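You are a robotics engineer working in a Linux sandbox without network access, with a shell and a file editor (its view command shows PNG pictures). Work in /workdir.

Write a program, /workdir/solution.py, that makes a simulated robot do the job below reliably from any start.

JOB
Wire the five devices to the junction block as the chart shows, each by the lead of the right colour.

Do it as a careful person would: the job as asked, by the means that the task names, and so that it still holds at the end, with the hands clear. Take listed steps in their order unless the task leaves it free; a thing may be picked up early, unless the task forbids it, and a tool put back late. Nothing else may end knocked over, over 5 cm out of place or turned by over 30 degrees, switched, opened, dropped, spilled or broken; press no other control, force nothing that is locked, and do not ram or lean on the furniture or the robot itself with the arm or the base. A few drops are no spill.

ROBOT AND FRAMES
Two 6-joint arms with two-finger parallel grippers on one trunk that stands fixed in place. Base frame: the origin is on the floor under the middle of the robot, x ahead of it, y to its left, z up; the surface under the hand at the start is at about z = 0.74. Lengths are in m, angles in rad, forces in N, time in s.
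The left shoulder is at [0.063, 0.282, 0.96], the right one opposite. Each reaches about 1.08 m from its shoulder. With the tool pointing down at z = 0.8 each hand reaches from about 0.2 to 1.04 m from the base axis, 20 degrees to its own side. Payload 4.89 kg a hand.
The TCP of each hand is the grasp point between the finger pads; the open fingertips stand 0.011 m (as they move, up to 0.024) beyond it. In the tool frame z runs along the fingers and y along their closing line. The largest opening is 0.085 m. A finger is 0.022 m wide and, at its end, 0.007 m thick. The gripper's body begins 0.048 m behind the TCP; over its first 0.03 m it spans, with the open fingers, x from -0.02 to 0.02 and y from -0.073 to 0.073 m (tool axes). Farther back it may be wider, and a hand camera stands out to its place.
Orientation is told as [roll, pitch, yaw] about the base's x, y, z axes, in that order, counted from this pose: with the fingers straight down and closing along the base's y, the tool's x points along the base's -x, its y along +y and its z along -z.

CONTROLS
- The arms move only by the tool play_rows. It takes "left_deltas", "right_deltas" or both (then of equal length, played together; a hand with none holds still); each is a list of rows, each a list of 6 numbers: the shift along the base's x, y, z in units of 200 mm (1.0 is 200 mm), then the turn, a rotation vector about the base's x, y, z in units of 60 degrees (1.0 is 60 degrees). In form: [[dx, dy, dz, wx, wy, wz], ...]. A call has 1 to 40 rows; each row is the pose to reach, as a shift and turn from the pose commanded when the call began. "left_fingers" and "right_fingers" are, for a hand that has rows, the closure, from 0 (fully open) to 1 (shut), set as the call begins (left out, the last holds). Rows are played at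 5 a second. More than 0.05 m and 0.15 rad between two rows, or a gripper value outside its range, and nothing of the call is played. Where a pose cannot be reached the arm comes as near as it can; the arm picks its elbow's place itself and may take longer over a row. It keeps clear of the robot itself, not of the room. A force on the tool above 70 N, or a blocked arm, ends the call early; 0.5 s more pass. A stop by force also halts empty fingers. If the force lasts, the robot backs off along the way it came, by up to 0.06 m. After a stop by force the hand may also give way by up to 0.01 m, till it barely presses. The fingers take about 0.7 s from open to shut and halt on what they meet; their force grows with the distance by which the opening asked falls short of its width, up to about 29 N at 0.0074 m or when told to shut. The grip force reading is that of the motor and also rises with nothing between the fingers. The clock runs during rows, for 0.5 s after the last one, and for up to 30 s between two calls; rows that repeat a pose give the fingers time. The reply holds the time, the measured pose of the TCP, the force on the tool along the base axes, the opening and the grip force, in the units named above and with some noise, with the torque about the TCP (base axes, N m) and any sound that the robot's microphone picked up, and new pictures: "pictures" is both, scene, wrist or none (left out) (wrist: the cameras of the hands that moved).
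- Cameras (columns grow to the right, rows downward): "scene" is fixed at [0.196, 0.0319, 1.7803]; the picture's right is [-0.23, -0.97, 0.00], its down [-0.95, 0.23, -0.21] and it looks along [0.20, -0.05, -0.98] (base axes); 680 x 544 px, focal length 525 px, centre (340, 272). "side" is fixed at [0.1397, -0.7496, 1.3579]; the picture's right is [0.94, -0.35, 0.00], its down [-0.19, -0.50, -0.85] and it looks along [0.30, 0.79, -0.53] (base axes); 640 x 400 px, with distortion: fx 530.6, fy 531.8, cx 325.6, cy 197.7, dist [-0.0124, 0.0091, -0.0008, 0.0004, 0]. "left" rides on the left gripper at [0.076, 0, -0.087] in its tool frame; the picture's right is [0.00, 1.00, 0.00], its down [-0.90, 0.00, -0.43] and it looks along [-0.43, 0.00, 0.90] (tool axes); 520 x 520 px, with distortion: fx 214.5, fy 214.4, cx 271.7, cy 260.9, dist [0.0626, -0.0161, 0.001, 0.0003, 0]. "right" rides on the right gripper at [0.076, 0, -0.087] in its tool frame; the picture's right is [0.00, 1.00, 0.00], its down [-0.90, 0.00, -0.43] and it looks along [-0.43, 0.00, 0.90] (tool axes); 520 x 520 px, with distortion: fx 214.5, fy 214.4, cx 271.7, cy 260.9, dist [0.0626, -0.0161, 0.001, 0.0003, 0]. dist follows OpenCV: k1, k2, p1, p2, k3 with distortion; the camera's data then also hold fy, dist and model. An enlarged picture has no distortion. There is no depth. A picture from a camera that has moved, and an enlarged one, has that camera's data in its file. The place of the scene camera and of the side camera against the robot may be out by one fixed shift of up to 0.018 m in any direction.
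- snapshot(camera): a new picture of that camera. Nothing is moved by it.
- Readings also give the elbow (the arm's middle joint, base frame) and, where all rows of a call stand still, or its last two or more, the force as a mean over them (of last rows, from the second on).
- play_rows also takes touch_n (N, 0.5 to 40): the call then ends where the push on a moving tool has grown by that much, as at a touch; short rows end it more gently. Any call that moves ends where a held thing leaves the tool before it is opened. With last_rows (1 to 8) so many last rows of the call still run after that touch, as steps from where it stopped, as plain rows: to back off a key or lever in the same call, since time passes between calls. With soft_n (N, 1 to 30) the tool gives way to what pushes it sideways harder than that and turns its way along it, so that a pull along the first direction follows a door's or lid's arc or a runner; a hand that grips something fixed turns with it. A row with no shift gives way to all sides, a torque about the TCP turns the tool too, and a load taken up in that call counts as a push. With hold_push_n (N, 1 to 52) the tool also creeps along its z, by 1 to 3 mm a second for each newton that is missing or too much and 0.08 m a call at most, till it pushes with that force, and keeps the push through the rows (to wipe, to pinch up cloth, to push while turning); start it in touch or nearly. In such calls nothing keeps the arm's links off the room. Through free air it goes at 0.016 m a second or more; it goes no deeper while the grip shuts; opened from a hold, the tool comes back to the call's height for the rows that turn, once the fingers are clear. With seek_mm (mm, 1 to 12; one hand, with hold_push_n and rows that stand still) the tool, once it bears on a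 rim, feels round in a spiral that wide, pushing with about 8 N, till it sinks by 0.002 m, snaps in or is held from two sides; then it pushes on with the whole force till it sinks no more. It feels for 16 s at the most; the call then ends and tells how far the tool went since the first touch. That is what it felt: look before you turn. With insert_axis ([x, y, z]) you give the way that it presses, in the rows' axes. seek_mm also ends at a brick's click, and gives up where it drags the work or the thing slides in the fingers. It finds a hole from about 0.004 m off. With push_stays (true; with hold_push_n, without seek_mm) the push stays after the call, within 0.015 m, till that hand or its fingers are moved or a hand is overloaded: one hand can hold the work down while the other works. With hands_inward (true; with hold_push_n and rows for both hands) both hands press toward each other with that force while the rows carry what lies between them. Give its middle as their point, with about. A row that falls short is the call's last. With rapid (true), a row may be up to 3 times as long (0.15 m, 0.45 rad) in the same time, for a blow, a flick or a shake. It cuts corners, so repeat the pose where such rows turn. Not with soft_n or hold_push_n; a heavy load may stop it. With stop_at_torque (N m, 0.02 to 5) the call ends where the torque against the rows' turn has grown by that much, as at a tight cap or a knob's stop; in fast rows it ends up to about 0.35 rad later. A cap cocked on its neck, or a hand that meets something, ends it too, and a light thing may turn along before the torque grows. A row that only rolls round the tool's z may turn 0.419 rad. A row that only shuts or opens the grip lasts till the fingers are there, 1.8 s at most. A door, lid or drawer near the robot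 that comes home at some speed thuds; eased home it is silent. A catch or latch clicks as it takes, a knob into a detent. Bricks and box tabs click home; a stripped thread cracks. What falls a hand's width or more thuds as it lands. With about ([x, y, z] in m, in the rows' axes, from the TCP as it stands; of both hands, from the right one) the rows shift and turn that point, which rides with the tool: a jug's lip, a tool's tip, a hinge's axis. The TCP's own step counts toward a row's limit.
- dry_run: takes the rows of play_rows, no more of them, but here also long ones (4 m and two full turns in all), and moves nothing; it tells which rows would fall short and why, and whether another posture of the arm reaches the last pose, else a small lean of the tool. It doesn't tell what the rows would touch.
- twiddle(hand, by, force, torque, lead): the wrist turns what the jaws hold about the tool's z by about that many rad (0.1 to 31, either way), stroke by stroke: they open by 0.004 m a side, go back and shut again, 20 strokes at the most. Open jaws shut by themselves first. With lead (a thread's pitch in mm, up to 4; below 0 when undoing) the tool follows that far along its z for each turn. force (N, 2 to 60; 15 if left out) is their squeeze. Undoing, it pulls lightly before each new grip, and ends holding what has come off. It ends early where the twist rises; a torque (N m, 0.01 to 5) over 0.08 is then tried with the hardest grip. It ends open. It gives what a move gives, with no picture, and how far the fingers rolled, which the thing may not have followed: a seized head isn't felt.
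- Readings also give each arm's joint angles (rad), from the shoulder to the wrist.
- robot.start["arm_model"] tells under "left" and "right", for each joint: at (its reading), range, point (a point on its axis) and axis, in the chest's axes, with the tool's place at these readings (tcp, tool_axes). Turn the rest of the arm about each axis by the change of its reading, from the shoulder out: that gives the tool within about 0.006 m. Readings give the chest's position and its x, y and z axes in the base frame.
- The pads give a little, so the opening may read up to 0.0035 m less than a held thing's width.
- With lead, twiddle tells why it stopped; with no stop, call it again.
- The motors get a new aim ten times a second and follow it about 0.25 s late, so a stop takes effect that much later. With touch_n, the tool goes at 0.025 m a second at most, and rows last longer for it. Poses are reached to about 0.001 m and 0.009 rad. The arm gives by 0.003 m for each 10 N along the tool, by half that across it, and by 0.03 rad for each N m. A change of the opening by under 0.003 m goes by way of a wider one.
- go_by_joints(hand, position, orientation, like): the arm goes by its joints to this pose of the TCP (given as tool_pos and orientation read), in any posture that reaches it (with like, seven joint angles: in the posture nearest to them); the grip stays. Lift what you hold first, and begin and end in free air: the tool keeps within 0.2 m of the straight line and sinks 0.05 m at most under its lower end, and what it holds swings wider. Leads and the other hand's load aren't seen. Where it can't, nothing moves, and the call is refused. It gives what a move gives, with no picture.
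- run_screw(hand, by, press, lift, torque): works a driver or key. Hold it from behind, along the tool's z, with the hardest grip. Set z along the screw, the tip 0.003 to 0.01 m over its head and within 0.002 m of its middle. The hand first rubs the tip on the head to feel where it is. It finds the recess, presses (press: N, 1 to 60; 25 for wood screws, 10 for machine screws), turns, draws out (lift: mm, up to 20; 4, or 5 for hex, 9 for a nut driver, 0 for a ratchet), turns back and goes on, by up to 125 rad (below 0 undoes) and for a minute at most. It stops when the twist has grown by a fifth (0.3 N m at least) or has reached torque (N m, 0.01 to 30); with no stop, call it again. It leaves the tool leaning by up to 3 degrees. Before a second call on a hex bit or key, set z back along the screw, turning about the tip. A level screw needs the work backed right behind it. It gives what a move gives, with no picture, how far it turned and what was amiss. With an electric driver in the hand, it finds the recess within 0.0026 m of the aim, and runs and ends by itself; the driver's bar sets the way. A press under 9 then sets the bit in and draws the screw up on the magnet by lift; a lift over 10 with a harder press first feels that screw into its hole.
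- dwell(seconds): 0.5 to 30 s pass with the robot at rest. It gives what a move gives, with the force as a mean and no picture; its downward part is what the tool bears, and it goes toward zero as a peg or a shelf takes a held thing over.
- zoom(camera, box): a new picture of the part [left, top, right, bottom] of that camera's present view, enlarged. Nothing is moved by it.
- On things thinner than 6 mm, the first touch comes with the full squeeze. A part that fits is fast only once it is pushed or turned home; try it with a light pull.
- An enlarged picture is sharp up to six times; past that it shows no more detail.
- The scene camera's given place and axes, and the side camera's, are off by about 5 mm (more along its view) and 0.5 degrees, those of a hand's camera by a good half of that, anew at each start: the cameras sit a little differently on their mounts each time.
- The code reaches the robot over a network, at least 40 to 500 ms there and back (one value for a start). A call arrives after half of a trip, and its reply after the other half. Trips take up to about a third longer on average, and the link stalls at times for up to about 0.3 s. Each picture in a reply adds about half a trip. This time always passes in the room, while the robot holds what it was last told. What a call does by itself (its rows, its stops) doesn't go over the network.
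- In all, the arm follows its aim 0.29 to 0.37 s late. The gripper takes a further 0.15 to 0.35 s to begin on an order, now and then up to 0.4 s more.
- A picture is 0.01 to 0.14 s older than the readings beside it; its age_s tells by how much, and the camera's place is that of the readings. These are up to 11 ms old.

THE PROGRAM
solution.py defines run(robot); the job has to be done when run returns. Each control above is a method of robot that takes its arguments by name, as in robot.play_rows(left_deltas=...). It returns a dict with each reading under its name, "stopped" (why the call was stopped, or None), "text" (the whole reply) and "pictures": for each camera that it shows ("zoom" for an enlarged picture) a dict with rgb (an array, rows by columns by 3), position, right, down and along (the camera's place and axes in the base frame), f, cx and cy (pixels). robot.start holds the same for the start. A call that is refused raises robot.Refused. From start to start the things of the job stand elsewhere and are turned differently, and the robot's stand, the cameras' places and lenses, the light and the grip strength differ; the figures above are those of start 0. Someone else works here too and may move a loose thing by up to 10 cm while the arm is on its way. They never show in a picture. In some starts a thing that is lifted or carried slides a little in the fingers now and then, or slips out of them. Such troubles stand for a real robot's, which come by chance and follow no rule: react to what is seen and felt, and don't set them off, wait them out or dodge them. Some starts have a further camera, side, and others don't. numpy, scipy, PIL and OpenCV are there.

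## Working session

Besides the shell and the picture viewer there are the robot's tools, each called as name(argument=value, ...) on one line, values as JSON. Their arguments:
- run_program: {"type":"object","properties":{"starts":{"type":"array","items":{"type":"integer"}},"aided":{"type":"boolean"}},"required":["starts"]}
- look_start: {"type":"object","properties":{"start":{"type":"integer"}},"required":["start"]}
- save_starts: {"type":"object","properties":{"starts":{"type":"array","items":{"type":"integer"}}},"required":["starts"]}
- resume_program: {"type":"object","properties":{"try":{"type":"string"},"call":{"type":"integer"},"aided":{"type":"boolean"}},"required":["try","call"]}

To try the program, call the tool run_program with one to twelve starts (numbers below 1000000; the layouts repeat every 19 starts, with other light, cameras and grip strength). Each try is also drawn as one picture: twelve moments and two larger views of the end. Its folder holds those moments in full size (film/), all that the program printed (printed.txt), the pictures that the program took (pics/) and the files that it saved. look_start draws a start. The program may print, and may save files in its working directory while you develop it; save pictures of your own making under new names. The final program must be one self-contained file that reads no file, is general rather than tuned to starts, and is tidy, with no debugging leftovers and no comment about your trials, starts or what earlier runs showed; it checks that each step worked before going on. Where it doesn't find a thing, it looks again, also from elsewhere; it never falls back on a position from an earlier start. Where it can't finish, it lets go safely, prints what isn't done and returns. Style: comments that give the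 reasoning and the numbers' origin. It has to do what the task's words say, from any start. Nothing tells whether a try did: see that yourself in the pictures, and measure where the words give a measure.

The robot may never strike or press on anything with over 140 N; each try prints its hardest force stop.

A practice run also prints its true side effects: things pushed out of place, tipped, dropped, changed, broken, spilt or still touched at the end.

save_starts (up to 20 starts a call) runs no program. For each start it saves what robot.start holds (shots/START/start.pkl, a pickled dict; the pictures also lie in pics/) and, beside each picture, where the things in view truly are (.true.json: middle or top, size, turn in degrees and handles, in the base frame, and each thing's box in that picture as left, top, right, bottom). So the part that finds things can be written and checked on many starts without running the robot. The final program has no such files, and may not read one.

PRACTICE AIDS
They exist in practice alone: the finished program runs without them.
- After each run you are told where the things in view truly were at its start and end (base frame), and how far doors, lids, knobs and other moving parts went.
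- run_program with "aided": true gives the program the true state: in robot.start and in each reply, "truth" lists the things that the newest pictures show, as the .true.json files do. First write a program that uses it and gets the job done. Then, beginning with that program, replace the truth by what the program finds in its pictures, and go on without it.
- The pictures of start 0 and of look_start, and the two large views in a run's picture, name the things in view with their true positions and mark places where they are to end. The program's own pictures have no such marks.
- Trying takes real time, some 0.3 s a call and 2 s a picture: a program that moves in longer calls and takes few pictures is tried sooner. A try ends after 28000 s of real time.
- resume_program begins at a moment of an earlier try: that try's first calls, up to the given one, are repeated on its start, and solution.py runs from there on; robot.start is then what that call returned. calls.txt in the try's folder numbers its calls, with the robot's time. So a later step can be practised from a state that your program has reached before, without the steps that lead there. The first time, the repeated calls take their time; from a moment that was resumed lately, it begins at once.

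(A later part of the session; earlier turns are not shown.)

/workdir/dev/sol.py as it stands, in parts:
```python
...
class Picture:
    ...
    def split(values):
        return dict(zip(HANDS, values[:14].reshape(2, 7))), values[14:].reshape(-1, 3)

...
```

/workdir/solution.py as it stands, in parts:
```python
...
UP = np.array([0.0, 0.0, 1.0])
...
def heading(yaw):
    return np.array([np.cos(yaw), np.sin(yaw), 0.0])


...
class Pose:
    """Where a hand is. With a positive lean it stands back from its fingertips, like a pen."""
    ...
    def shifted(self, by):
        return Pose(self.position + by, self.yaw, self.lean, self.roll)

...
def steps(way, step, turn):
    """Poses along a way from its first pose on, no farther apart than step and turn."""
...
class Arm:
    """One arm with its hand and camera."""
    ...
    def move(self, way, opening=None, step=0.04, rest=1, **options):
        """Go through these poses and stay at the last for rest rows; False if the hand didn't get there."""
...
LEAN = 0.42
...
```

View /workdir/v/a.png

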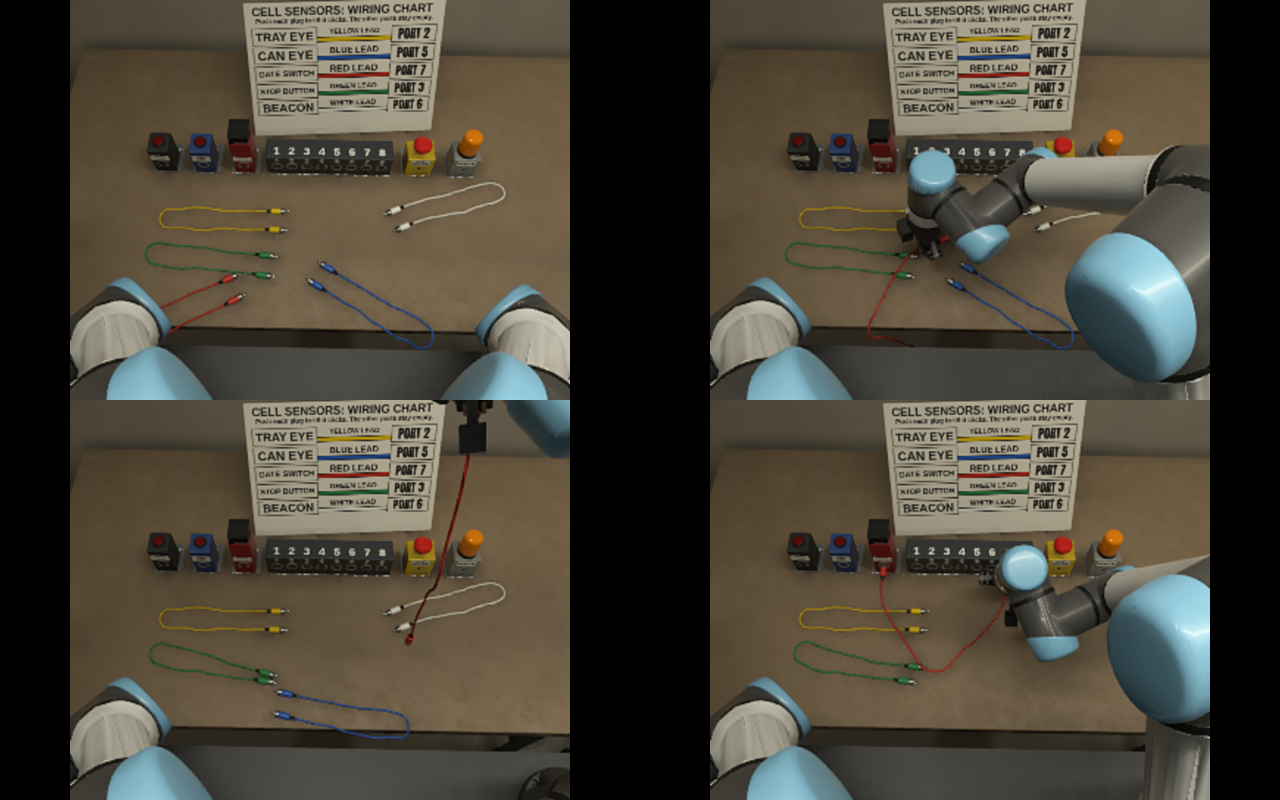

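```bash
cd /workdir; for d in runs/*; do s=${d##*start}; s=${s%%_*}; if [ $((s % 19)) -eq 4 ]; then echo $d $(tail -1 $d/printed.txt | cut -c1-100); fi; done; cat dev/nn.sh; cat dev/ovu.py; cat dev/src/30_table.py
```

```text
runs/008_start23
runs/015_start42 Refused: row 1 steps farther than a row can; nothing moved
runs/017_start61 Not done: the red lead has 1 of its 2 plugs in
runs/019_start61 Not done: the yellow lead has 1 of its 2 plugs in; the blue lead has 0 of its 2 plugs in; the red le
runs/020_start80 All five devices are wired as the chart shows.
runs/021_start99 All five devices are wired as the chart shows.
runs/031_start137 All five devices are wired as the chart shows.
runs/033_start4 Not done: the yellow lead has 0 of its 2 plugs in; the blue lead has 0 of its 2 plugs in; the red le
runs/034_start232 Not done: the blue lead has 0 of its 2 plugs in
#!/bin/bash
# nn.sh RUN [from] [to]: brief notes
grep -vE "heard.*snap|changed by|seated|outermost|dry " ../runs/$1/notes.txt | awk -v a=${2:-0} -v b=${3:-99999} '$1>=a && $1<=b' | sed -E 's/ +/ /g; s/ 0\.74[0-9]*\]/]/; s/([0-9]\.[0-9]{4})[0-9]+/\1/g' | cut -c1-170
"""ovu.py RUN:lo-hi : plans of the overview pictures of a run without log (picture numbers); cx of the row given"""
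from geo import *
import sol,sys
ims=[]
for a in sys.argv[1:]:
    r,c=a.split(':');lo,hi,*st=map(int,c.split('-'))
    fs=sorted(glob.glob(f'../runs/{r}/pics/*zoom.json'),key=lambda f:int(f.split('/')[-1].split('_')[0]))
    J=[(int(f.split('/')[-1].split('_')[0]),f,json.load(open(f))) for f in fs]
    pairs=[(a,b) for a,b in zip(J,J[1:]) if a[2]['position']==b[2]['position'] or np.allclose(a[2]['position'],b[2]['position'],atol=5e-4) if abs(a[2]['f']-b[2]['f'])<9 and abs(a[2]['position'][2]-1.16)<0.03 and abs(a[2]['position'][1])<0.15 and lo<=a[0]<=hi]
    for pair in pairs[::st[0] if st else 1]:
        m=np.array([pair[0][2]['position'][0]+0.055,pair[0][2]['position'][1],0.74])
        pts=sol.grid(m+[0.23,0.47,0.004],(0,-1,0),(-1,0,0),625,280,0.0015)
        im=np.zeros((280,625,3),np.uint8)
        for z in pair:
            p=sol.Picture(load(z[1].replace('.json','.png')));h=p.holds(pts,1);im[h]=np.clip(p.sample(pts)[h]*1.3,0,255)
        cv2.putText(im,f"{r[-2:]} p={pair[1][0]}",(4,270),0,0.55,(0,255,0),1);ims.append(im)
print(len(ims))
mont(ims[:18],3,'../v/a.png')

# ------------------------------------------------------------------ the leads on the table

# Each lead's tint against the table: log of red/green and of blue/green, less the table's own.
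# Taking the table off removes the light's strength and the camera's colour cast.
TINTS = {"yellow": (0.04, -1.2), "blue": (-0.55, 0.7), "red": (0.9, 0.04),
         "green": (-0.84, -0.29), "white": (-0.13, 0.15)}


def ramp(values, low, high):
    return np.clip((values - low) / (high - low), 0, 1)


def tint(logs):
    return logs[..., [0, 2]] - logs[..., 1:2]


def colour_shares(logs):
    """For each lead, how far (0 to 1) each pixel has its colour; logs are taken against the table."""
    shares = {}
    for colour, own in TINTS.items():
        size = np.hypot(*own)
        along = tint(logs) @ unit(own)
        aside = np.abs(tint(logs) @ unit([own[1], -own[0]]))
        if colour == "white":       # 0.8 lighter than the table, but with hardly a tint
            share = (ramp(logs[..., 1], 0.2, 0.5) * ramp(along, 0.02, 0.1)
                     * ramp(np.hypot(along - size, aside), 0.3, 0.2))
        else:
            share = ramp(along / size, 0.3, 0.55) * ramp(aside / np.maximum(along, 0.1), 0.7, 0.4)
        shares[colour] = share.astype(np.float32)
    return shares


def disc(radius):
    size = 2 * int(round(radius)) + 1
    return cv2.getStructuringElement(cv2.MORPH_ELLIPSE, (size, size))


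def patch(along, aside, radius):
    """Points (along, aside, up) on the upper side of a cylinder."""
    return np.array([(s, t, np.sqrt(max(radius ** 2 - t * t, 0))) for s in along for t in aside])


class Plug:
    """A level plug: the middle of its barrel, and the heading of its pin."""

    def __init__(self, colour, centre, yaw, score=0.0):
        self.colour, self.centre, self.yaw, self.score = colour, centre, wrap(yaw), score
        self.axis = heading(yaw)
        self.side = np.cross(UP, self.axis)

    def points(self, local):
        return self.centre + np.asarray(local) @ np.array([self.axis, self.side, UP])

    def local(self, points):
        return (np.asarray(points) - self.centre) @ np.array([self.axis, self.side, UP]).T


class TableView:
    """A plan of a part of the table, from pictures taken at one place, and the plugs on it."""

    # What a plug looks like: (mask, points, weight). The boot and the cable tell rear from front.
    LOOK = (("own", patch(np.linspace(-0.009, 0.009, 7), np.linspace(-0.0055, 0.0055, 5), BARREL_R), 1.0),
            ("own", patch(np.linspace(-0.008, 0.008, 5), (-0.0095, 0.0095), 0), -0.3),
            ("own", patch((0.0135, 0.016), (-0.005, -0.003, 0.003, 0.005), BARREL_R), -0.2),
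            ("dark", patch((-0.019, -0.017, -0.015), (-0.0015, 0, 0.0015), 0.0035), 0.4),
            ("own", patch((-0.029, -0.026, -0.0235), (0,), 0), 0.2))

    def __init__(self, pictures, row, low, high, res):
        self.pictures, self.row, self.res = pictures, row, res
        self.origin = np.array([low[0], low[1], row.table + 0.004])
        width, height = ((np.asarray(high) - low)[:2] / res).astype(int)
        points = grid(self.origin, (1, 0, 0), (0, 1, 0), width, height, res)
        self.rgb = np.zeros((height, width, 3), np.float32)
        self.seen = np.zeros((height, width), bool)
        for picture in pictures:
            held = picture.holds(points, 1)
            self.rgb[held] = picture.sample(points)[held]
            self.seen |= held
        self.depth = row.local(points)[..., 0]
        self.seen &= (self.depth < 0) & (self.depth > row.edge)
        logs = np.log(self.rgb + 8) - np.log(self.bare_table() + 8)
        logs[~self.seen] = 0
        self.shares = colour_shares(logs)
        self.dark = (ramp(-logs.max(-1), 0.2, 0.55) * ramp(tint(logs) @ unit(TINTS["white"]), -0.05, 0.05)
                     ).astype(np.float32)
        for k, colour in row.filled.items():            # only the loose plugs are sought
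            for mask in (self.shares[colour], self.dark):
                self.paint(mask, Plug(colour, row.seat(k), row.yaw), 0.002, 0.0)
        self.plugs = [plug for colour in TINTS for plug in self.find_plugs(colour)]

    def bare_table(self):
        """The table without the leads: a median over 5 cm, which follows the arms' shadows."""
        filled = self.rgb.astype(np.uint8)
        filled[~self.seen] = np.median(filled[self.seen], 0) if self.seen.any() else 0
        small = cv2.resize(filled, None, fx=self.res / 0.002, fy=self.res / 0.002,
                           interpolation=cv2.INTER_AREA)
        return cv2.resize(cv2.medianBlur(small, 25), filled.shape[1::-1]).astype(np.float32)

    def near_edge(self):
        """The depth of the table's near edge: the sharpest change of tint along the whole row."""
        depths = np.arange(-0.44, -0.15, 0.003)
        strips = [self.seen & (np.abs(self.depth - depth) < 0.0015) for depth in depths]
        depths, tints = zip(*[(depth, np.median(tint(np.log(self.rgb[strip] + 8)), 0))
                              for depth, strip in zip(depths, strips) if strip.sum() > 300])
        change = np.linalg.norm(np.subtract(tints[2:], tints[:-2]), axis=1)
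        return depths[change.argmax() + 2] if change.max() > 0.1 else depths[0]

    def pixels(self, points):
        return (self.pictures[0].onto_level(points, self.origin[2]) - self.origin)[..., :2] / self.res

    def at(self, mask, points):
        pixels = np.moveaxis(self.pixels(points), -1, 0)
        return ndimage.map_coordinates(mask, pixels[::-1], np.float32, order=1)

    def paint(self, mask, plug, swell, value):
        """Set a mask to this value where the plug, thicker by swell, appears."""
        rings = ((BOOT_END, 0.003), (-BARREL_END, BARREL_R), (COLLAR_END, BARREL_R), (PIN_END, 0.0025))
        outline = [(s, (r + swell) * np.cos(turn), (r + swell) * np.sin(turn))
                   for s, r in rings for turn in np.arange(12) * np.pi / 6]
        corners = np.round(self.pixels(plug.points(outline))).astype(np.int32)
        cv2.fillConvexPoly(mask, cv2.convexHull(corners), value)

    def likeness(self, colour, centres, yaws):
        """How well a plug fits at each of these places; 1.6 at the most."""
        cos, sin = np.cos(yaws)[:, None], np.sin(yaws)[:, None]
        total = 0
        for mask, local, weight in self.LOOK:
            s, t, up = local.T
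            points = centres[:, None] + np.stack([s * cos - t * sin, s * sin + t * cos, up + 0 * cos], -1)
            total += weight * self.at(self.dark if mask == "dark" else self.shares[colour], points).mean(1)
        return total

    def find_plugs(self, colour):
        """The plugs of this colour that lie on the table, two at the most."""
        kernel = disc(0.0055 / self.res).astype(np.float32)
        thick = cv2.filter2D(self.shares[colour], -1, kernel / kernel.sum())
        fits = []
        for v, u in peaks(cv2.GaussianBlur(thick, (0, 0), 0.001 / self.res), int(0.007 / self.res), 0.55)[:12]:
            spot = self.origin + self.res * np.array([u, v, 0])
            spot = self.pictures[0].onto_level(spot, self.row.table + 0.011) - 0.004 * UP
            best = np.array([0.0, 0.0, 0.0])
            for reach, step, turn, turn_step in ((0.008, 0.002, np.pi, 0.17), (0.002, 0.0005, 0.2, 0.04)):
                shifts, turns = np.arange(-reach, 1.01 * reach, step), np.arange(-turn, turn, turn_step)
                tries = best + np.stack(np.meshgrid(shifts, shifts, turns), -1).reshape(-1, 3)
                scores = self.likeness(colour, spot + tries * [1, 1, 0], tries[:, 2])
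                best = tries[scores > scores.max() - 0.01]
                best = best[np.abs(wrap(best[:, 2] - best[0, 2])) < 0.5].mean(0)
            fits.append(Plug(colour, spot + best * [1, 1, 0], best[2], scores.max()))
        plugs = []
        for plug in sorted(fits, key=lambda fit: -fit.score):
            if plug.score > 0.95 and all(np.linalg.norm(plug.centre - other.centre) > 0.012 for other in plugs):
                plugs.append(plug)
        return plugs[:2 - len(self.row.holding(colour))]

    def plugs_of(self, colour):
        return [plug for plug in self.plugs if plug.colour == colour]

    def trace(self, plug):
        """The course of a cable from its plug on: points 5 mm apart, and the heading at each.

        Many courses are followed at once, and bends cost, so the best runs straight over crossings.
        """
        mask = cv2.GaussianBlur(self.shares[plug.colour], (0, 0), 0.001 / self.res)
        turns = np.linspace(-0.36, 0.36, 9)
        x, y, _ = plug.points([BOOT_END, 0, 0])
        courses, scores = np.array([[[x, y, self.row.table + CABLE_R, plug.yaw + np.pi]]]), np.zeros(1)
        best, best_score = courses[0], 0.0
        for _ in range(int(CABLE_LENGTH / 0.005)):
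            ends = np.repeat(courses[:, -1], len(turns), 0)
            bends = np.tile(turns, len(courses))
            ends[:, 3] += bends
            ends[:, :2] += 0.005 * np.c_[np.cos(ends[:, 3]), np.sin(ends[:, 3])]
            scores = np.repeat(scores, len(turns)) + self.at(mask, ends[:, :3]) - 0.3 - 2 * bends ** 2
            order = np.argsort(-scores)
            distinct = np.unique(np.round(ends[order] / [0.002, 0.002, 1, 0.15]), axis=0, return_index=True)[1]
            kept = order[np.sort(distinct)[:200]]
            courses = np.concatenate([courses[kept // len(turns)], ends[kept, None]], 1)
            scores = scores[kept]
            if scores[0] > best_score:
                best, best_score = courses[0], scores[0]
            elif scores[0] < best_score - 3:            # nothing for 5 cm
                break
        return best[:, :3], best[:, 3]

    def on_cable(self, colour, point, yaw):
        """The nearest point of a cable that runs about this way, and its heading; or None."""
        mask = cv2.GaussianBlur(self.shares[colour], (0, 0), 0.0015 / self.res)
        side, along = np.cross(UP, heading(yaw)), np.linspace(-0.012, 0.012, 9)[:, None]
        fits = [(self.at(mask, point + off * side + along * heading(yaw + turn)).mean() - 8 * abs(off), off, turn)
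                for off in np.arange(-0.045, 0.045, 0.001) for turn in np.arange(-0.5, 0.51, 0.1)]
        score, off, turn = max(fits)
        return (point + off * side, yaw + turn) if score > 0.35 else None

    def others(self, colour):
        return np.max([share for own, share in self.shares.items() if own != colour], 0)

    def clutter(self, colour, plug=None, course=()):
        """A mask of the cables (1) and plugs (2), without this plug and this stretch of its cable."""
        own = self.shares[colour].copy()
        for other in self.plugs_of(colour):
            self.paint(own, other, 0.0 if other is not plug else 0.001, 2.0 * (other is not plug))
        if len(course):
            cv2.polylines(own, [np.round(self.pixels(course)).astype(np.int32)], False, 0.0, int(0.008 / self.res))
        mask = np.maximum(own, self.others(colour))
        for other in self.plugs:
            if other.colour != colour:
                self.paint(mask, other, 0.0, 2.0)
        return mask

    def covered(self, colour, points):
        """For points on top of a lead, whether another one lies across it there."""
        return (self.at(self.others(colour), points) > 0.6) & (self.at(self.shares[colour], points) < 0.4)

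    def above(self, plugs):
        """The colours of the leads that lie across these plugs' halves of their own."""
        found = set()
        for plug in plugs:
            course = np.vstack([plug.centre + BARREL_R * UP, self.trace(plug)[0][:52]])
            points = np.linspace(course[:-1], course[1:], 5, endpoint=False).reshape(-1, 3)
            hidden = points[self.covered(plug.colour, points)]      # 1 mm apart, so 4 to a crossing
            found |= {colour for colour, share in self.shares.items() if (self.at(share, hidden) > 0.6).sum() > 2}
        return found

    def spots(self, clutter):
        """Places to lay a plug, well away from the row and the edge, and a cost for each."""
        depth, along = np.meshgrid(np.arange(self.row.edge + 0.09, -0.1, 0.015), np.arange(-0.4, 0.41, 0.015))
        spots = self.row.point(depth.reshape(-1, 1), along.reshape(-1, 1), CABLE_R)
        crowd = cv2.GaussianBlur(np.where(self.seen, clutter, 0.1), (0, 0), 0.016 / self.res)
        return spots, 2.5 * self.at(crowd, spots) + 0.5 * np.abs(depth.ravel() + 0.17)
```

```bash
cd /workdir; cat dev/src/10_head.py dev/src/40_arm.py; sed -n 1,200p dev/src/20_row.py | grep -n "class Row" ; cat dev/build.sh
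```

```text
"""Wire five devices to a junction block, each by the lead that the chart names.

All is found with the two hand cameras. They first survey the row of sockets, which also tells how
each camera sits on its mount, and read the chart. Then every round begins with a new look at the
table and does one step: it puts a plug in, or lays a lead's end where its plug can be taken. So a
lead that was moved or has slipped is simply found again. A plug counts as in once its latch has
clicked and a picture shows it home, and all ten are looked at once more at the end.
"""
import cv2
import numpy as np
from scipy import ndimage
from scipy.optimize import least_squares, minimize
from scipy.spatial.transform import Rotation

HANDS = ("left", "right")
UP = np.array([0.0, 0.0, 1.0])
TABLE_Z = 0.74          # the task's figure; refined from the sockets' height

# A plug along its axis, from the middle of its coloured barrel (measured in enlarged pictures).
BOOT_END, BARREL_END, COLLAR_END, PIN_END = -0.021, 0.011, 0.019, 0.029
BARREL_R, CABLE_R, CABLE_LENGTH = 0.007, 0.00225, 0.5

# The sockets, measured the same way: a hole in a flat silver ring on an upright face.
SOCKET_HEIGHT = 0.04
HOLE_R, RING_INNER_R, RING_OUTER_R = 0.003, 0.0098, 0.0126
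PORTS, PORT_PITCH = 8, 0.033


def unit(v):
    return np.asarray(v, float) / np.linalg.norm(v)


def heading(yaw):
    return np.array([np.cos(yaw), np.sin(yaw), 0.0])


def wrap(angle):
    return (angle + np.pi) % (2 * np.pi) - np.pi


def grid(origin, across, down, width, height, res):
    """Points of a plane, one for each pixel of a picture of it."""
    u, v = np.meshgrid(np.arange(width) * res, np.arange(height) * res)
    return origin + u[..., None] * np.asarray(across) + v[..., None] * np.asarray(down)


def peaks(response, spacing, least):
    """Rows and columns of the local maxima above a level, the highest first."""
    top = (response == ndimage.maximum_filter(response, spacing)) & (response > least)
    found = np.argwhere(top)
    return found[np.argsort(-response[top])]


# ------------------------------------------------------------------ pictures

class Picture:
    """An enlarged picture (so without distortion) and its camera.

    mount holds the camera's errors: shift and turn in its own axes, and share of the focal length.
    """

    def __init__(self, data, mount=np.zeros(7)):
        self.data = data
        self.rgb = np.asarray(data["rgb"], np.float32)
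        self.centre = np.array([data["cx"], data["cy"]])
        self.place(mount)

    def place(self, mount):
        axes = np.array([self.data[key] for key in ("right", "down", "along")], float).T
        self.position = np.asarray(self.data["position"]) + axes @ mount[:3]
        self.axes = axes @ Rotation.from_rotvec(mount[3:6]).as_matrix()
        self.f = self.data["f"] * (1 + mount[6])

    def project(self, points):
        seen = (np.asarray(points) - self.position) @ self.axes
        depth = np.maximum(seen[..., 2:], 1e-3)
        return self.f * seen[..., :2] / depth + self.centre

    def holds(self, points, margin=0):
        pixels = self.project(points)
        size = np.array(self.rgb.shape[1::-1]) - 1
        return ((pixels >= margin) & (pixels <= size - margin)).all(-1)

    def sample(self, points, image=None):
        """The picture's values at an array (rows, columns, 3) of points."""
        pixels = self.project(points).astype(np.float32)
        return cv2.remap(self.rgb if image is None else image, pixels[..., 0], pixels[..., 1],
                         cv2.INTER_LINEAR, borderMode=cv2.BORDER_REPLICATE)

    def onto_level(self, points, z):
        """Where these points appear on the level z."""
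        rays = np.asarray(points) - self.position
        return self.position + rays * (z - self.position[2]) / rays[..., 2:]


def gradient(image, sigma):
    smooth = cv2.GaussianBlur(image, (0, 0), sigma)
    return cv2.Sobel(smooth, -1, 1, 0, scale=1 / 8), cv2.Sobel(smooth, -1, 0, 1, scale=1 / 8)



# ------------------------------------------------------------------ the arms

CAMERA = np.array([0.076, 0.0, -0.087])         # in the tool's axes, as the task gives them
CAMERA_AXES = np.array([[0.0, 1.0, 0.0], [-0.903, 0.0, -0.43], [-0.43, 0.0, 0.903]]).T
OPEN = 0.085


class Pose:
    """Where a hand is. With a positive lean it stands back from its fingertips, like a pen."""

    def __init__(self, position, yaw=0.0, lean=0.0, roll=0.0):
        self.position = np.array(position, float)
        self.yaw, self.lean, self.roll = yaw, lean, roll
        self.values = np.append(self.position, (yaw, lean, roll))
        self.turn = Rotation.from_euler("xyz", [roll, -lean, yaw])
        self.axes = self.turn.as_matrix() * [-1, 1, -1]

    def shifted(self, by):
        return Pose(self.position + by, self.yaw, self.lean, self.roll)

    def raised_to(self, z):
        return self.shifted(max(z - self.position[2], 0) * UP)

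    def points(self, local):
        return self.position + np.asarray(local) @ self.axes.T

    def local(self, points):
        return (np.asarray(points) - self.position) @ self.axes


def placed(local, point, *angles):
    """The pose with these angles that brings a point given in the tool's axes to this place."""
    return Pose(point - Pose(np.zeros(3), *angles).points(local), *angles)


def viewpoint(target, distance, tilt, yaw, lean):
    """The pose from which the camera sees target at this distance and tilt from the vertical."""
    return placed(CAMERA, target - distance * (np.sin(tilt) * heading(yaw) - np.cos(tilt) * UP), yaw, lean)


def steps(way, step, turn):
    """Poses along a way from its first pose on, no farther apart than step and turn."""
    poses = []
    for start, end in zip(way, way[1:]):
        change = end.values - start.values
        count = max(np.linalg.norm(change[:3]) / step, np.linalg.norm(change[3:]) / turn, 1)
        poses += [Pose(values[:3], *values[3:])
                  for values in np.linspace(start.values, end.values, int(np.ceil(count)) + 1)[1:]]
    return poses


def hand_outline(opening):
    """Points on the outside of a hand, in the tool's axes; its sizes are measured in pictures."""
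    half = opening / 2
    # z, and there the half sizes in x and y: pads, fingers, knuckles, body, wrist
    sections = np.array([(0.024, 0.011, half + 0.007), (0.017, 0.011, half + 0.014),
                         (-0.005, 0.011, half + 0.014), (-0.02, 0.014, half + 0.033),
                         (-0.07, 0.02, max(0.068, half + 0.033)), (-0.105, 0.0375, 0.043),
                         (-0.2, 0.045, 0.045), (-0.26, 0.06, 0.06)])[::-1]
    z = np.union1d(sections[:, 0], np.arange(-0.26, 0.024, 0.015))
    x, y = (np.interp(z, sections[:, 0], sections[:, k]) for k in (1, 2))
    body = [np.c_[a * x, b * y, z] for a in (-1, 1) for b in (-1, -0.5, 0, 0.5, 1)]
    corners = np.array([(a, b, c) for a in (-1, 1) for b in (-1, 1) for c in (-1, 1)])
    camera = [0.081, 0, -0.1] + 0.017 * corners
    front_box = [-0.042, 0, -0.104] + corners * [0.013, 0.018, 0.019]
    return np.vstack(body + [camera, front_box])


def cramped(points, yaw, lean):
    """How far a hand that is down at these points would bring its wrist too near to a shoulder.

    The wrist is 0.26 m up the tool's axis; the wedge that it can't enter is mapped by dry runs.
    """
    wrists = np.asarray(points) - 0.26 * np.sin(lean) * heading(yaw)
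    return np.maximum(np.minimum(np.abs(wrists[..., 1]) + 0.02, 0.335) - wrists[..., 0], 0)


class Arm:
    """One arm with its hand and camera."""

    def __init__(self, robot, hand, sounds):
        self.robot, self.hand, self.sounds = robot, hand, sounds
        self.side = 1 if hand == "left" else -1
        self.lens = robot.start["pictures"][hand]
        self.mount = np.zeros(7)
        self.pose, self.aim = Pose(np.zeros(3)), np.zeros(3)
        self.read(robot.start)

    def call(self, control, **arguments):
        reply = getattr(self.robot, control)(**arguments)
        self.sounds.update(sound for sound in ("snap", "pop") if sound in str(reply.get("heard")))
        return reply

    def read(self, reply):
        roll, pitch, yaw = reply[f"{self.hand}_orientation"]
        yaw = self.pose.yaw + wrap(yaw - self.pose.yaw)     # the wrist can turn beyond a half turn
        self.pose = Pose(reply[f"{self.hand}_tool_pos"], yaw, -pitch, roll)
        self.force = np.array(reply[f"{self.hand}_wrist_force"])
        self.width = reply[f"{self.hand}_grip_width"]
        # Rows count from the aim of the last call. The hand misses that by 0.6 mm at random and
        # gives way under load, so the aim is reckoned up, and drawn to the readings in free air.
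        miss = self.pose.position - self.aim
        if reply["stopped"] or np.linalg.norm(miss) > 0.01:
            self.aim = self.pose.position
        elif np.linalg.norm(self.force) < 2:
            self.aim = self.aim + 0.25 * miss

    def rows(self, poses):
        rows = [np.append((pose.position - self.aim) / 0.2,
                          (pose.turn * self.pose.turn.inv()).as_rotvec() / (np.pi / 3)).tolist()
                for pose in poses]
        return {f"{self.hand}_deltas": rows}

    def reaches(self, way):
        poses = steps([self.pose] + way, 0.3, 0.8)
        return "fall short" not in self.call("dry_run", **self.rows(poses))["text"]

    def move(self, way, opening=None, step=0.04, rest=1, **options):
        """Go through these poses and stay at the last for rest rows; False if the hand didn't get there."""
        if opening is not None:
            options[f"{self.hand}_fingers"] = 1 - opening / OPEN
        poses = steps([self.pose.shifted(self.aim - self.pose.position)] + way, step, 0.13) + way[-1:] * rest
        for first in range(0, len(poses), 38):
            part = poses[first:first + 38]
            reply = self.call("play_rows", **self.rows(part), **options)
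            self.aim = part[-1].position
            self.read(reply)
            if (reply["stopped"] or np.linalg.norm(self.pose.position - part[-1].position) > 0.012
                    or (self.pose.turn * part[-1].turn.inv()).magnitude() > 0.05):
                note("      short", self.pose.values, part[-1].values) if not reply["stopped"] else 0
                return False
        return True

    def stay(self, rows, **options):
        self.read(self.call("play_rows", **{f"{self.hand}_deltas": [[0.0] * 6] * rows}, **options))

    def grip(self, opening):
        """Set the fingers without moving the hand; six rows give them time to get there."""
        self.stay(6, **{f"{self.hand}_fingers": 1 - opening / OPEN})

    def holds(self, widths):
        return widths[0] < self.width < widths[1]

    def relax(self):
        """Stop pushing. The arm gives by 0.3 mm for each newton, so its aim lies that far ahead."""
        if np.linalg.norm(self.force) > 3:
            self.aim = self.pose.position - 0.0003 * self.force
            self.move([self.pose])

    def zoom(self, left, top, size):
        left, top = np.clip(np.round([left, top]), 0, len(self.lens["rgb"]) - size).astype(int).tolist()
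        reply = self.call("zoom", camera=self.hand, box=[left, top, left + size, top + size])
        return Picture(reply["pictures"]["zoom"], self.mount)

    def look(self, target, size):
        """An enlarged picture of size by size pixels of the camera's view, round a point."""
        x, y, z = (self.pose.local(target) - CAMERA) @ CAMERA_AXES
        off = self.lens["f"] * np.array([x, y]) / z - size / 2
        return self.zoom(self.lens["cx"] + off[0], self.lens["cy"] + off[1], size)
137:class Row:
#!/bin/bash
# build.sh [debug|final]: joins the parts into solution.py
cd /workdir/dev; cat src/*.py > sol.py
grep -v 'note(' sol.py > final.py
if [ "$1" = debug ]; then cat sol.py debug.py > ../solution.py; elif [ "$1" = final ]; then cp final.py ../solution.py; fi
```

```bash
cd /workdir/dev; ./nn.sh 031_start137 0 140 | head -70; python3 ovu.py 031_start137:25-150 021_start99:25-150 020_start80:25-150
```

```text
12grep: ../runs/031_start137/notes.txt: No such file or directory
```

View /workdir/v/a.png

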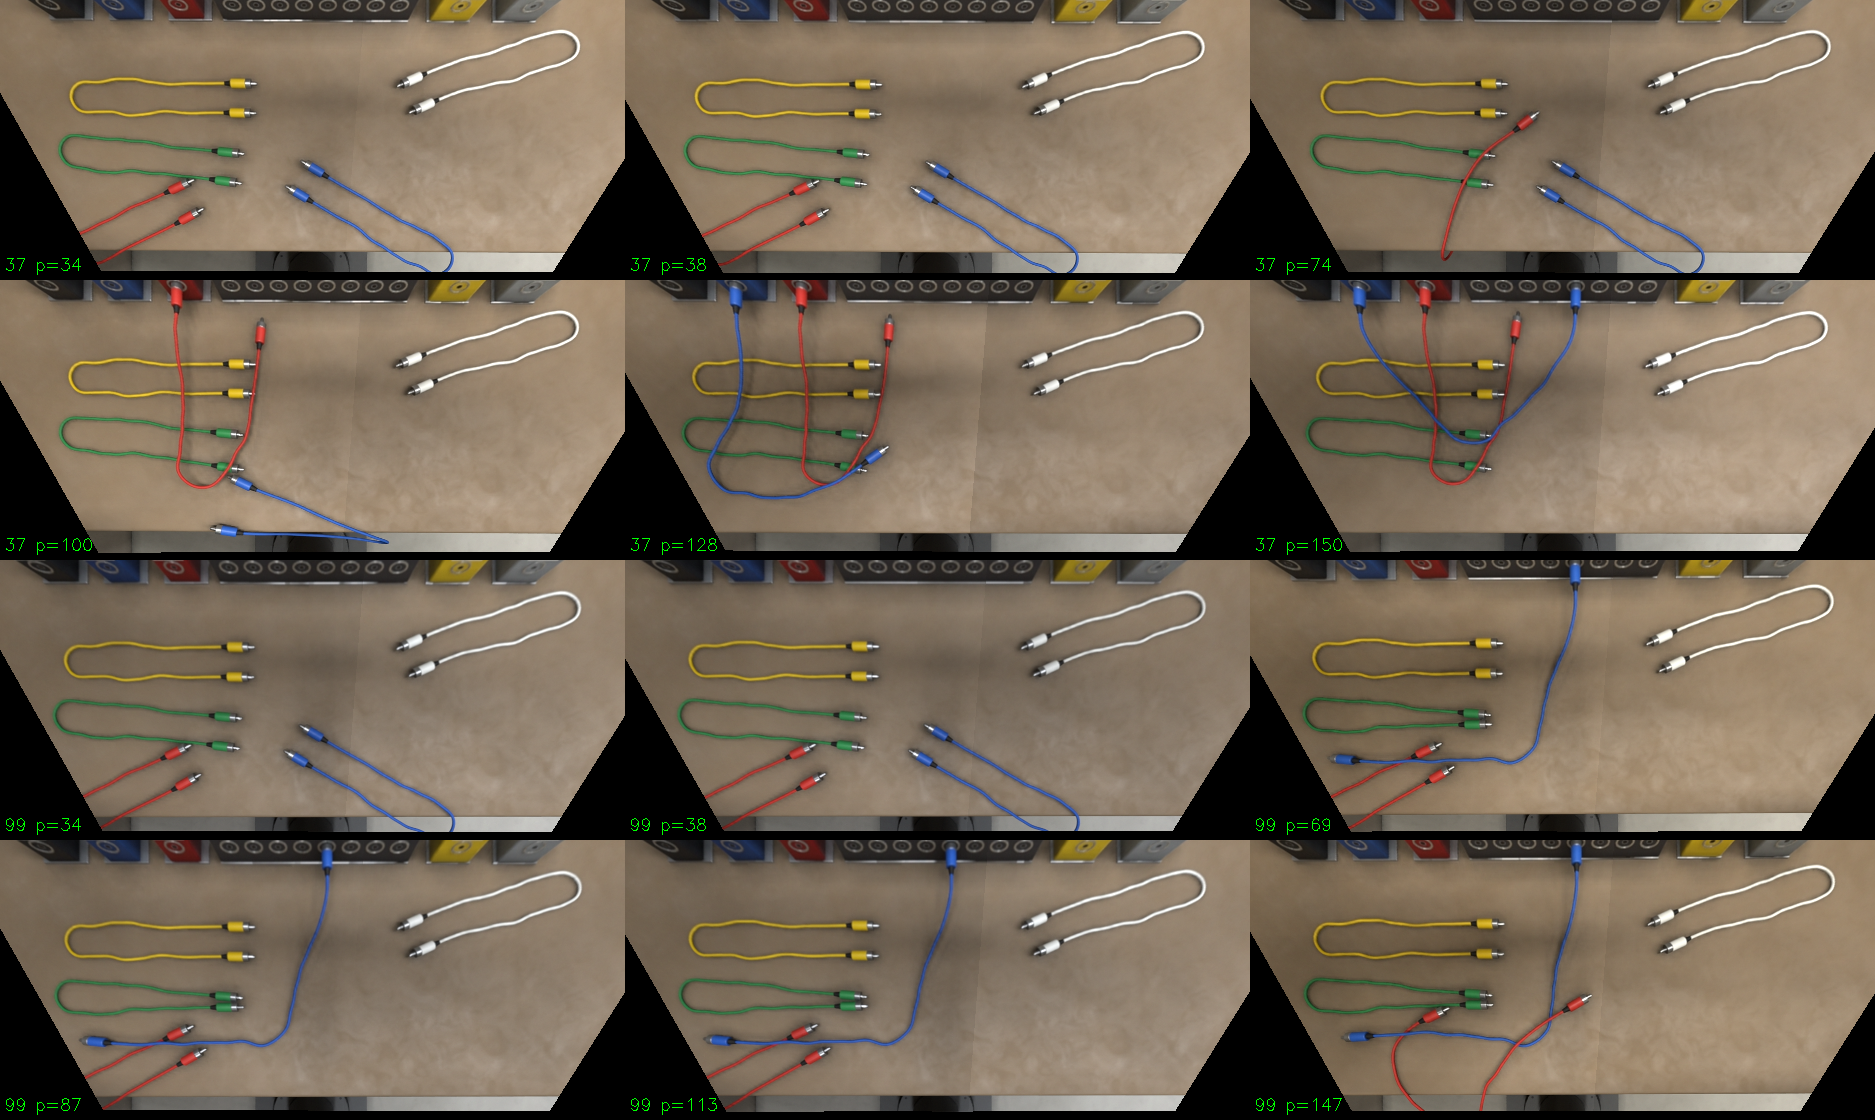

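```bash
cd /workdir/dev; sed -n 137,182p src/20_row.py; cat > exp_lift.py <<'E'


def run(robot):
    class R:
        pass
    start = robot.start
    reply = robot.snapshot(camera="right")
    print({k: v for k, v in start.items() if k.startswith("right")})
    start = dict(start); start["pictures"] = {"right": reply["pictures"]["right"]}
    r = R(); r.start = start; r.play_rows = robot.play_rows
    arm = Arm(r, "right", set())
    p = arm.pose
    print(p.values)
    fwd = p.position + 0.2 * heading(p.yaw)
    x, y = np.clip(fwd[0], 0.3, 0.564 - 0.12), fwd[1]
    way = [p.shifted(0.06 * UP), Pose((x, y, 0.74 + 0.27), p.yaw, LEAN), Pose((0.564 - 0.13, y, 0.74 + 0.58), 0, LEAN)]
    poses = steps([p] + way, 0.02, 0.13)
    robot.snapshot(camera="side")
    for i in range(0, len(poses), 3):
        arm.move(poses[i:i + 3], touch_n=4, rest=0, pictures="scene")
        print(i, arm.pose.values.round(3), arm.force)
E
cat final_v9.py exp_lift.py > ../solution.py
```

```text
class Row:
    """The sockets from left to right, and the room that the block and the devices take."""

    def __init__(self, sockets, first_port):
        self.sockets = sockets
        self.ports = list(range(first_port, first_port + PORTS))
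        self.devices = [k for k in range(len(sockets)) if k not in self.ports]
        self.centre = sockets[self.ports].mean(0)
        self.left = unit((sockets[0] - sockets[-1]) * [1, 1, 0])
        self.inward = np.cross(self.left, UP)
        self.yaw = np.arctan2(self.inward[1], self.inward[0])
        self.table = self.centre[2] - SOCKET_HEIGHT
        self.edge = -np.inf                             # the depth of the table's near edge, once seen
        self.filled = {}                                # socket's number: colour of its plug

    def local(self, points):
        """Depth behind the sockets' face, distance to the left of the block's middle, height."""
        axes = np.array([self.inward, self.left, UP]).T
        return (np.asarray(points) - self.centre + SOCKET_HEIGHT * UP) @ axes

    def point(self, depth, left, height):
        return self.centre + depth * self.inward + left * self.left + (height - SOCKET_HEIGHT) * UP

    def holding(self, colour):
        return [k for k, own in self.filled.items() if own == colour]

    def seat(self, k):
        """Where the middle of a plug's barrel is when it is home in socket k."""
        return self.sockets[k] - COLLAR_END * self.inward

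    def clearance(self, points):
        """The least distance of the points from the row, the chart and the plugs that are in.

        Sizes are from pictures; every device counts as wide and as tall as the beacon.
        """
        along = self.local(self.sockets)[:, 1]
        boxes = [((0, -0.137, 0), (0.08, 0.137, 0.073)),
                 ((0.08, -0.6, 0), (0.5, 0.6, 0.165)), ((0.14, -0.6, 0), (0.5, 0.6, 0.27))]
        boxes += [((0, along[k] - 0.034, 0), (0.08, along[k] + 0.034, 0.165)) for k in self.devices]
        boxes += [((-0.055, along[k] - 0.007, 0.03), (0, along[k] + 0.007, 0.047)) for k in self.filled]
        low, high = np.array(boxes, float).transpose(1, 0, 2)
        points = self.local(points).reshape(-1, 1, 3)
        points = points[points[:, 0, 0] > -0.1]
        outside = np.maximum(np.maximum(low - points, points - high), 0)
        return np.linalg.norm(outside, axis=2).min(initial=0.045)
```

resume_program(try="034_start232", call=71)

```text
start 232: the program ran to its end; ended at 153 s after 13 calls; force stops 0; side effects: ey red lead b is still touched; picture: runs/035_start232/film.png
truly, at the start (base frame, m): yellow lead middle [0.443, 0.246, 0.743]; yellow plug middle [0.419, 0.102, 0.747], turned 126.0 degrees; yellow plug middle [0.463, 0.101, 0.747], turned 40.0 degrees; blue lead middle [0.244, -0.122, 0.742]; blue plug middle [0.299, 0.013, 0.747], turned -26.0 degrees; blue plug middle [0.336, -0.009, 0.747], turned -26.0 degrees; red lead middle [0.225, 0.315, 0.739]; red plug middle [0.264, 0.177, 0.747], turned -151.0 degrees; red plug middle [0.309, 0.192, 0.747], turned -156.0 degrees; green lead middle [0.353, 0.265, 0.743]; green plug middle [0.317, 0.123, 0.747], turned 73.0 degrees; green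 plug middle [0.36, 0.119, 0.747], turned 49.0 degrees; white lead middle [0.498, -0.299, 0.743]; white plug middle [0.431, -0.172, 0.747], turned -177.0 degrees; white plug middle [0.47, -0.154, 0.747], turned 42.0 degrees; wiring chart middle [0.77, -0.038, 0.873], turned -86.0 degrees
truly, at the end (base frame, m): yellow lead middle [0.443, 0.246, 0.743]; yellow plug middle [0.419, 0.102, 0.747], turned 126.0 degrees; yellow plug middle [0.463, 0.101, 0.747], turned 40.0 degrees; blue lead middle [0.249, -0.095, 0.743]; blue plug middle [0.291, 0.043, 0.747], turned -26.0 degrees; blue plug middle [0.317, 0.032, 0.747], turned -17.0 degrees; red lead middle [0.374, -0.118, 1.079]; red plug middle [0.394, -0.123, 0.814], turned -76.0 degrees; red plug middle [0.441, -0.111, 1.299], turned -91.0 degrees; green lead middle [0.346, 0.26, 0.743]; green plug middle [0.312, 0.119, 0.747], turned 135.0 degrees; green plug middle [0.328, 0.118, 0.747], turned 64.0 degrees; white lead middle [0.498, -0.299, 0.743]; white plug middle [0.431, -0.172, 0.747], turned -177.0 degrees; white plug middle [0.47, -0.154, 0.747], turned 42.0 degrees
{'right_tool_pos': [0.3988, 0.0529, 0.7675], 'right_orientation': [0.0, -0.419, -0.969], 'right_wrist_force': [0.3, 0.3, -0.9], 'right_mean force': [0.03, 0.01, -0.06], 'right_torque': [-0.01, 0.0, -0.04], 'right_grip_width': 0.0136, 'right_grip_force': 32.9, 'right_joint angles': [0.881, 0.644, 0.0, 1.796, 2.316, 1.974, 1.874], 'right_elbow': [0.2163, -0.2204, 1.3022], "right joints allow a turn about the tool's z of": [1.047, -4.887]}
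[ 0.3988  0.0529  0.7675 -0.969   0.419   0.    ]
0 [ 0.398  0.054  0.827 -0.969  0.419  0.   ] [-0.5 -0.6  0.2]
3 [ 0.408  0.015  0.87  -0.967  0.421  0.   ] [-0.6  0.3  0. ]
6 [ 0.418 -0.024  0.912 -0.967  0.421 -0.002] [ 0.5 -0.9 -0.3]
9 [ 0.43  -0.062  0.952 -0.969  0.42   0.   ] [-0.5  0.3 -0.5]
12 [ 0.439 -0.1    0.995 -0.969  0.42   0.   ] [-0.3  0.9 -0.3]
15 [ 0.444 -0.111  1.048 -0.848  0.421  0.002] [ 0.4 -0.2 -0.8]
18 [ 0.442 -0.112  1.109 -0.665  0.421  0.   ] [-0.3 -0.2 -0.4]
21 [ 0.44  -0.112  1.166 -0.482  0.421 -0.002] [ 0.8 -0.3 -0.7]
24 [ 0.437 -0.112  1.223 -0.307  0.417  0.002] [-0.1 -0.1  0.3]
27 [ 0.434 -0.11   1.282 -0.119  0.417  0.   ] [-0.6 -0.1 -0.8]
30 [ 0.433 -0.111  1.319 -0.005  0.421  0.002] [-0.4 -1.5 -1.5]
```

```bash
cd /workdir; cp dev/final_v9.py solution.py; ls -t runs | head -3
```

```text
035_start232
034_start278
034_start232
```

```bash
cd /workdir; ls runs/035_start232/pics | grep png | tr '\n' ' '; python3 - <<'E'
from PIL import Image
import glob
fs=sorted(glob.glob('runs/035_start232/pics/*scene.png'))[-11:]
fs+=sorted(glob.glob('runs/035_start232/pics/*side.png'))[-1:]
o=Image.new('RGB',(4*480,3*400))
for i,f in enumerate(fs):
    m=Image.open(f).convert('RGB')
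    m=m.crop((140,170,460,437)).resize((480,400),Image.LANCZOS) if 'scene' in f else m.resize((480,300))
    o.paste(m,((i%4)*480,(i//4)*400))
o.save('v/a.png')
E
```

```text
090_right.png 091_side.png 092_scene.png 093_scene.png 094_scene.png 095_scene.png 096_scene.png 097_scene.png 098_scene.png 099_scene.png 100_scene.png 101_scene.png 102_scene.png 
```

View /workdir/v/a.png

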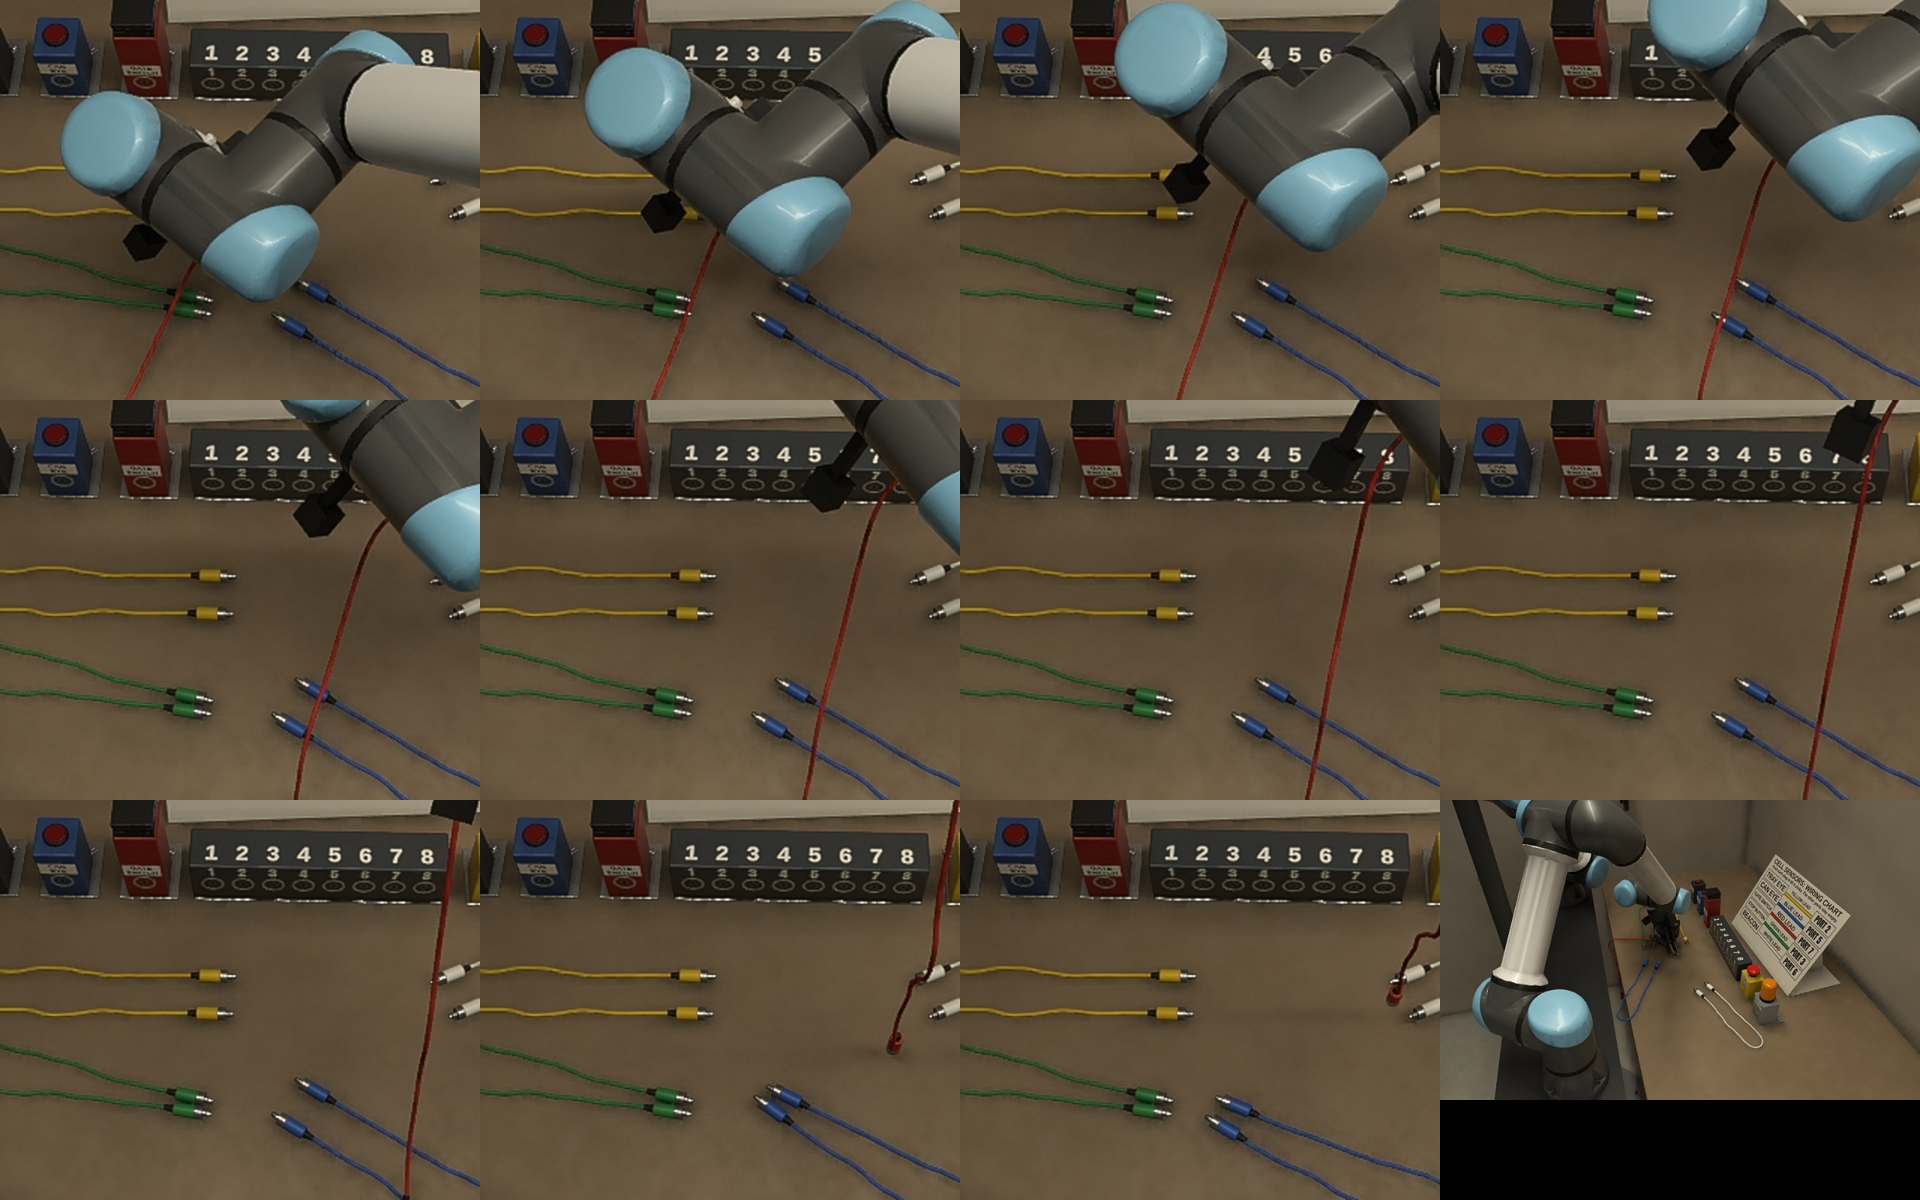

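```bash
cd /workdir; python3 - <<'E'
import glob,re
for f in sorted(glob.glob('runs/0[23]*/notes.txt')):
    s=int(re.search(r'start(\d+)',f).group(1))
    cur=[];out=[]
    for l in open(f):
        m=re.search(r'outermost (\w+) (\S+)',l)
        if m: cur.append((m.group(1),float(m.group(2))))
        m=re.search(r'ROUND (\d+) (\w+)',l)
        if m:
            o=[c for c in cur if c[1]<0.015]
            if len(o)>1: out.append((m.group(1),m.group(2),o))
            cur=[]
    print(f.split('/')[1],'L',s%19,out[:3])
E
```

```text
020_start76 L 0 []
020_start77 L 1 []
020_start78 L 2 []
020_start79 L 3 []
020_start80 L 4 [('0', 'blue', [('blue', -0.049), ('red', -0.037)])]
020_start81 L 5 []
020_start82 L 6 []
020_start83 L 7 []
020_start84 L 8 []
020_start85 L 9 []
020_start86 L 10 []
020_start87 L 11 []
022_start88 L 12 []
022_start95 L 0 []
023_start88 L 12 []
024_start88 L 12 []
025_start88 L 12 []
026_start100 L 5 []
026_start103 L 8 []
026_start105 L 10 []
026_start107 L 12 []
026_start109 L 14 []
026_start111 L 16 []
026_start112 L 17 []
026_start113 L 18 []
026_start114 L 0 []
026_start115 L 1 []
026_start117 L 3 []
026_start126 L 12 []
027_start126 L 12 []
028_start0 L 0 []
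028_start1 L 1 []
028_start10 L 10 []
028_start105 L 10 []
028_start12 L 12 []
028_start126 L 12 []
028_start14 L 14 []
028_start31 L 12 []
028_start50 L 12 []
028_start69 L 12 []
028_start8 L 8 []
028_start88 L 12 []
029_start10 L 10 []
029_start22 L 3 []
029_start24 L 5 []
029_start29 L 10 []
029_start3 L 3 []
029_start41 L 3 []
029_start43 L 5 []
029_start48 L 10 []
029_start5 L 5 []
029_start60 L 3 []
029_start62 L 5 []
029_start67 L 10 []
030_start127 L 13 []
030_start128 L 14 []
030_start129 L 15 []
030_start130 L 16 []
030_start131 L 17 []
030_start132 L 18 []
030_start133 L 0 []
030_start134 L 1 []
030_start135 L 2 []
030_start136 L 3 []
030_start138 L 5 []
030_start145 L 12 []
032_start107 L 12 []
032_start12 L 12 []
032_start126 L 12 []
032_start145 L 12 []
032_start164 L 12 []
032_start183 L 12 []
032_start202 L 12 []
032_start221 L 12 []
032_start31 L 12 []
032_start50 L 12 []
032_start69 L 12 []
032_start88 L 12 []
033_start0 L 0 []
033_start1 L 1 []
033_start10 L 10 []
033_start12 L 12 []
033_start2 L 2 []
033_start3 L 3 []
033_start4 L 4 []
033_start5 L 5 []
033_start6 L 6 []
033_start7 L 7 []
033_start8 L 8 []
033_start9 L 9 []
```

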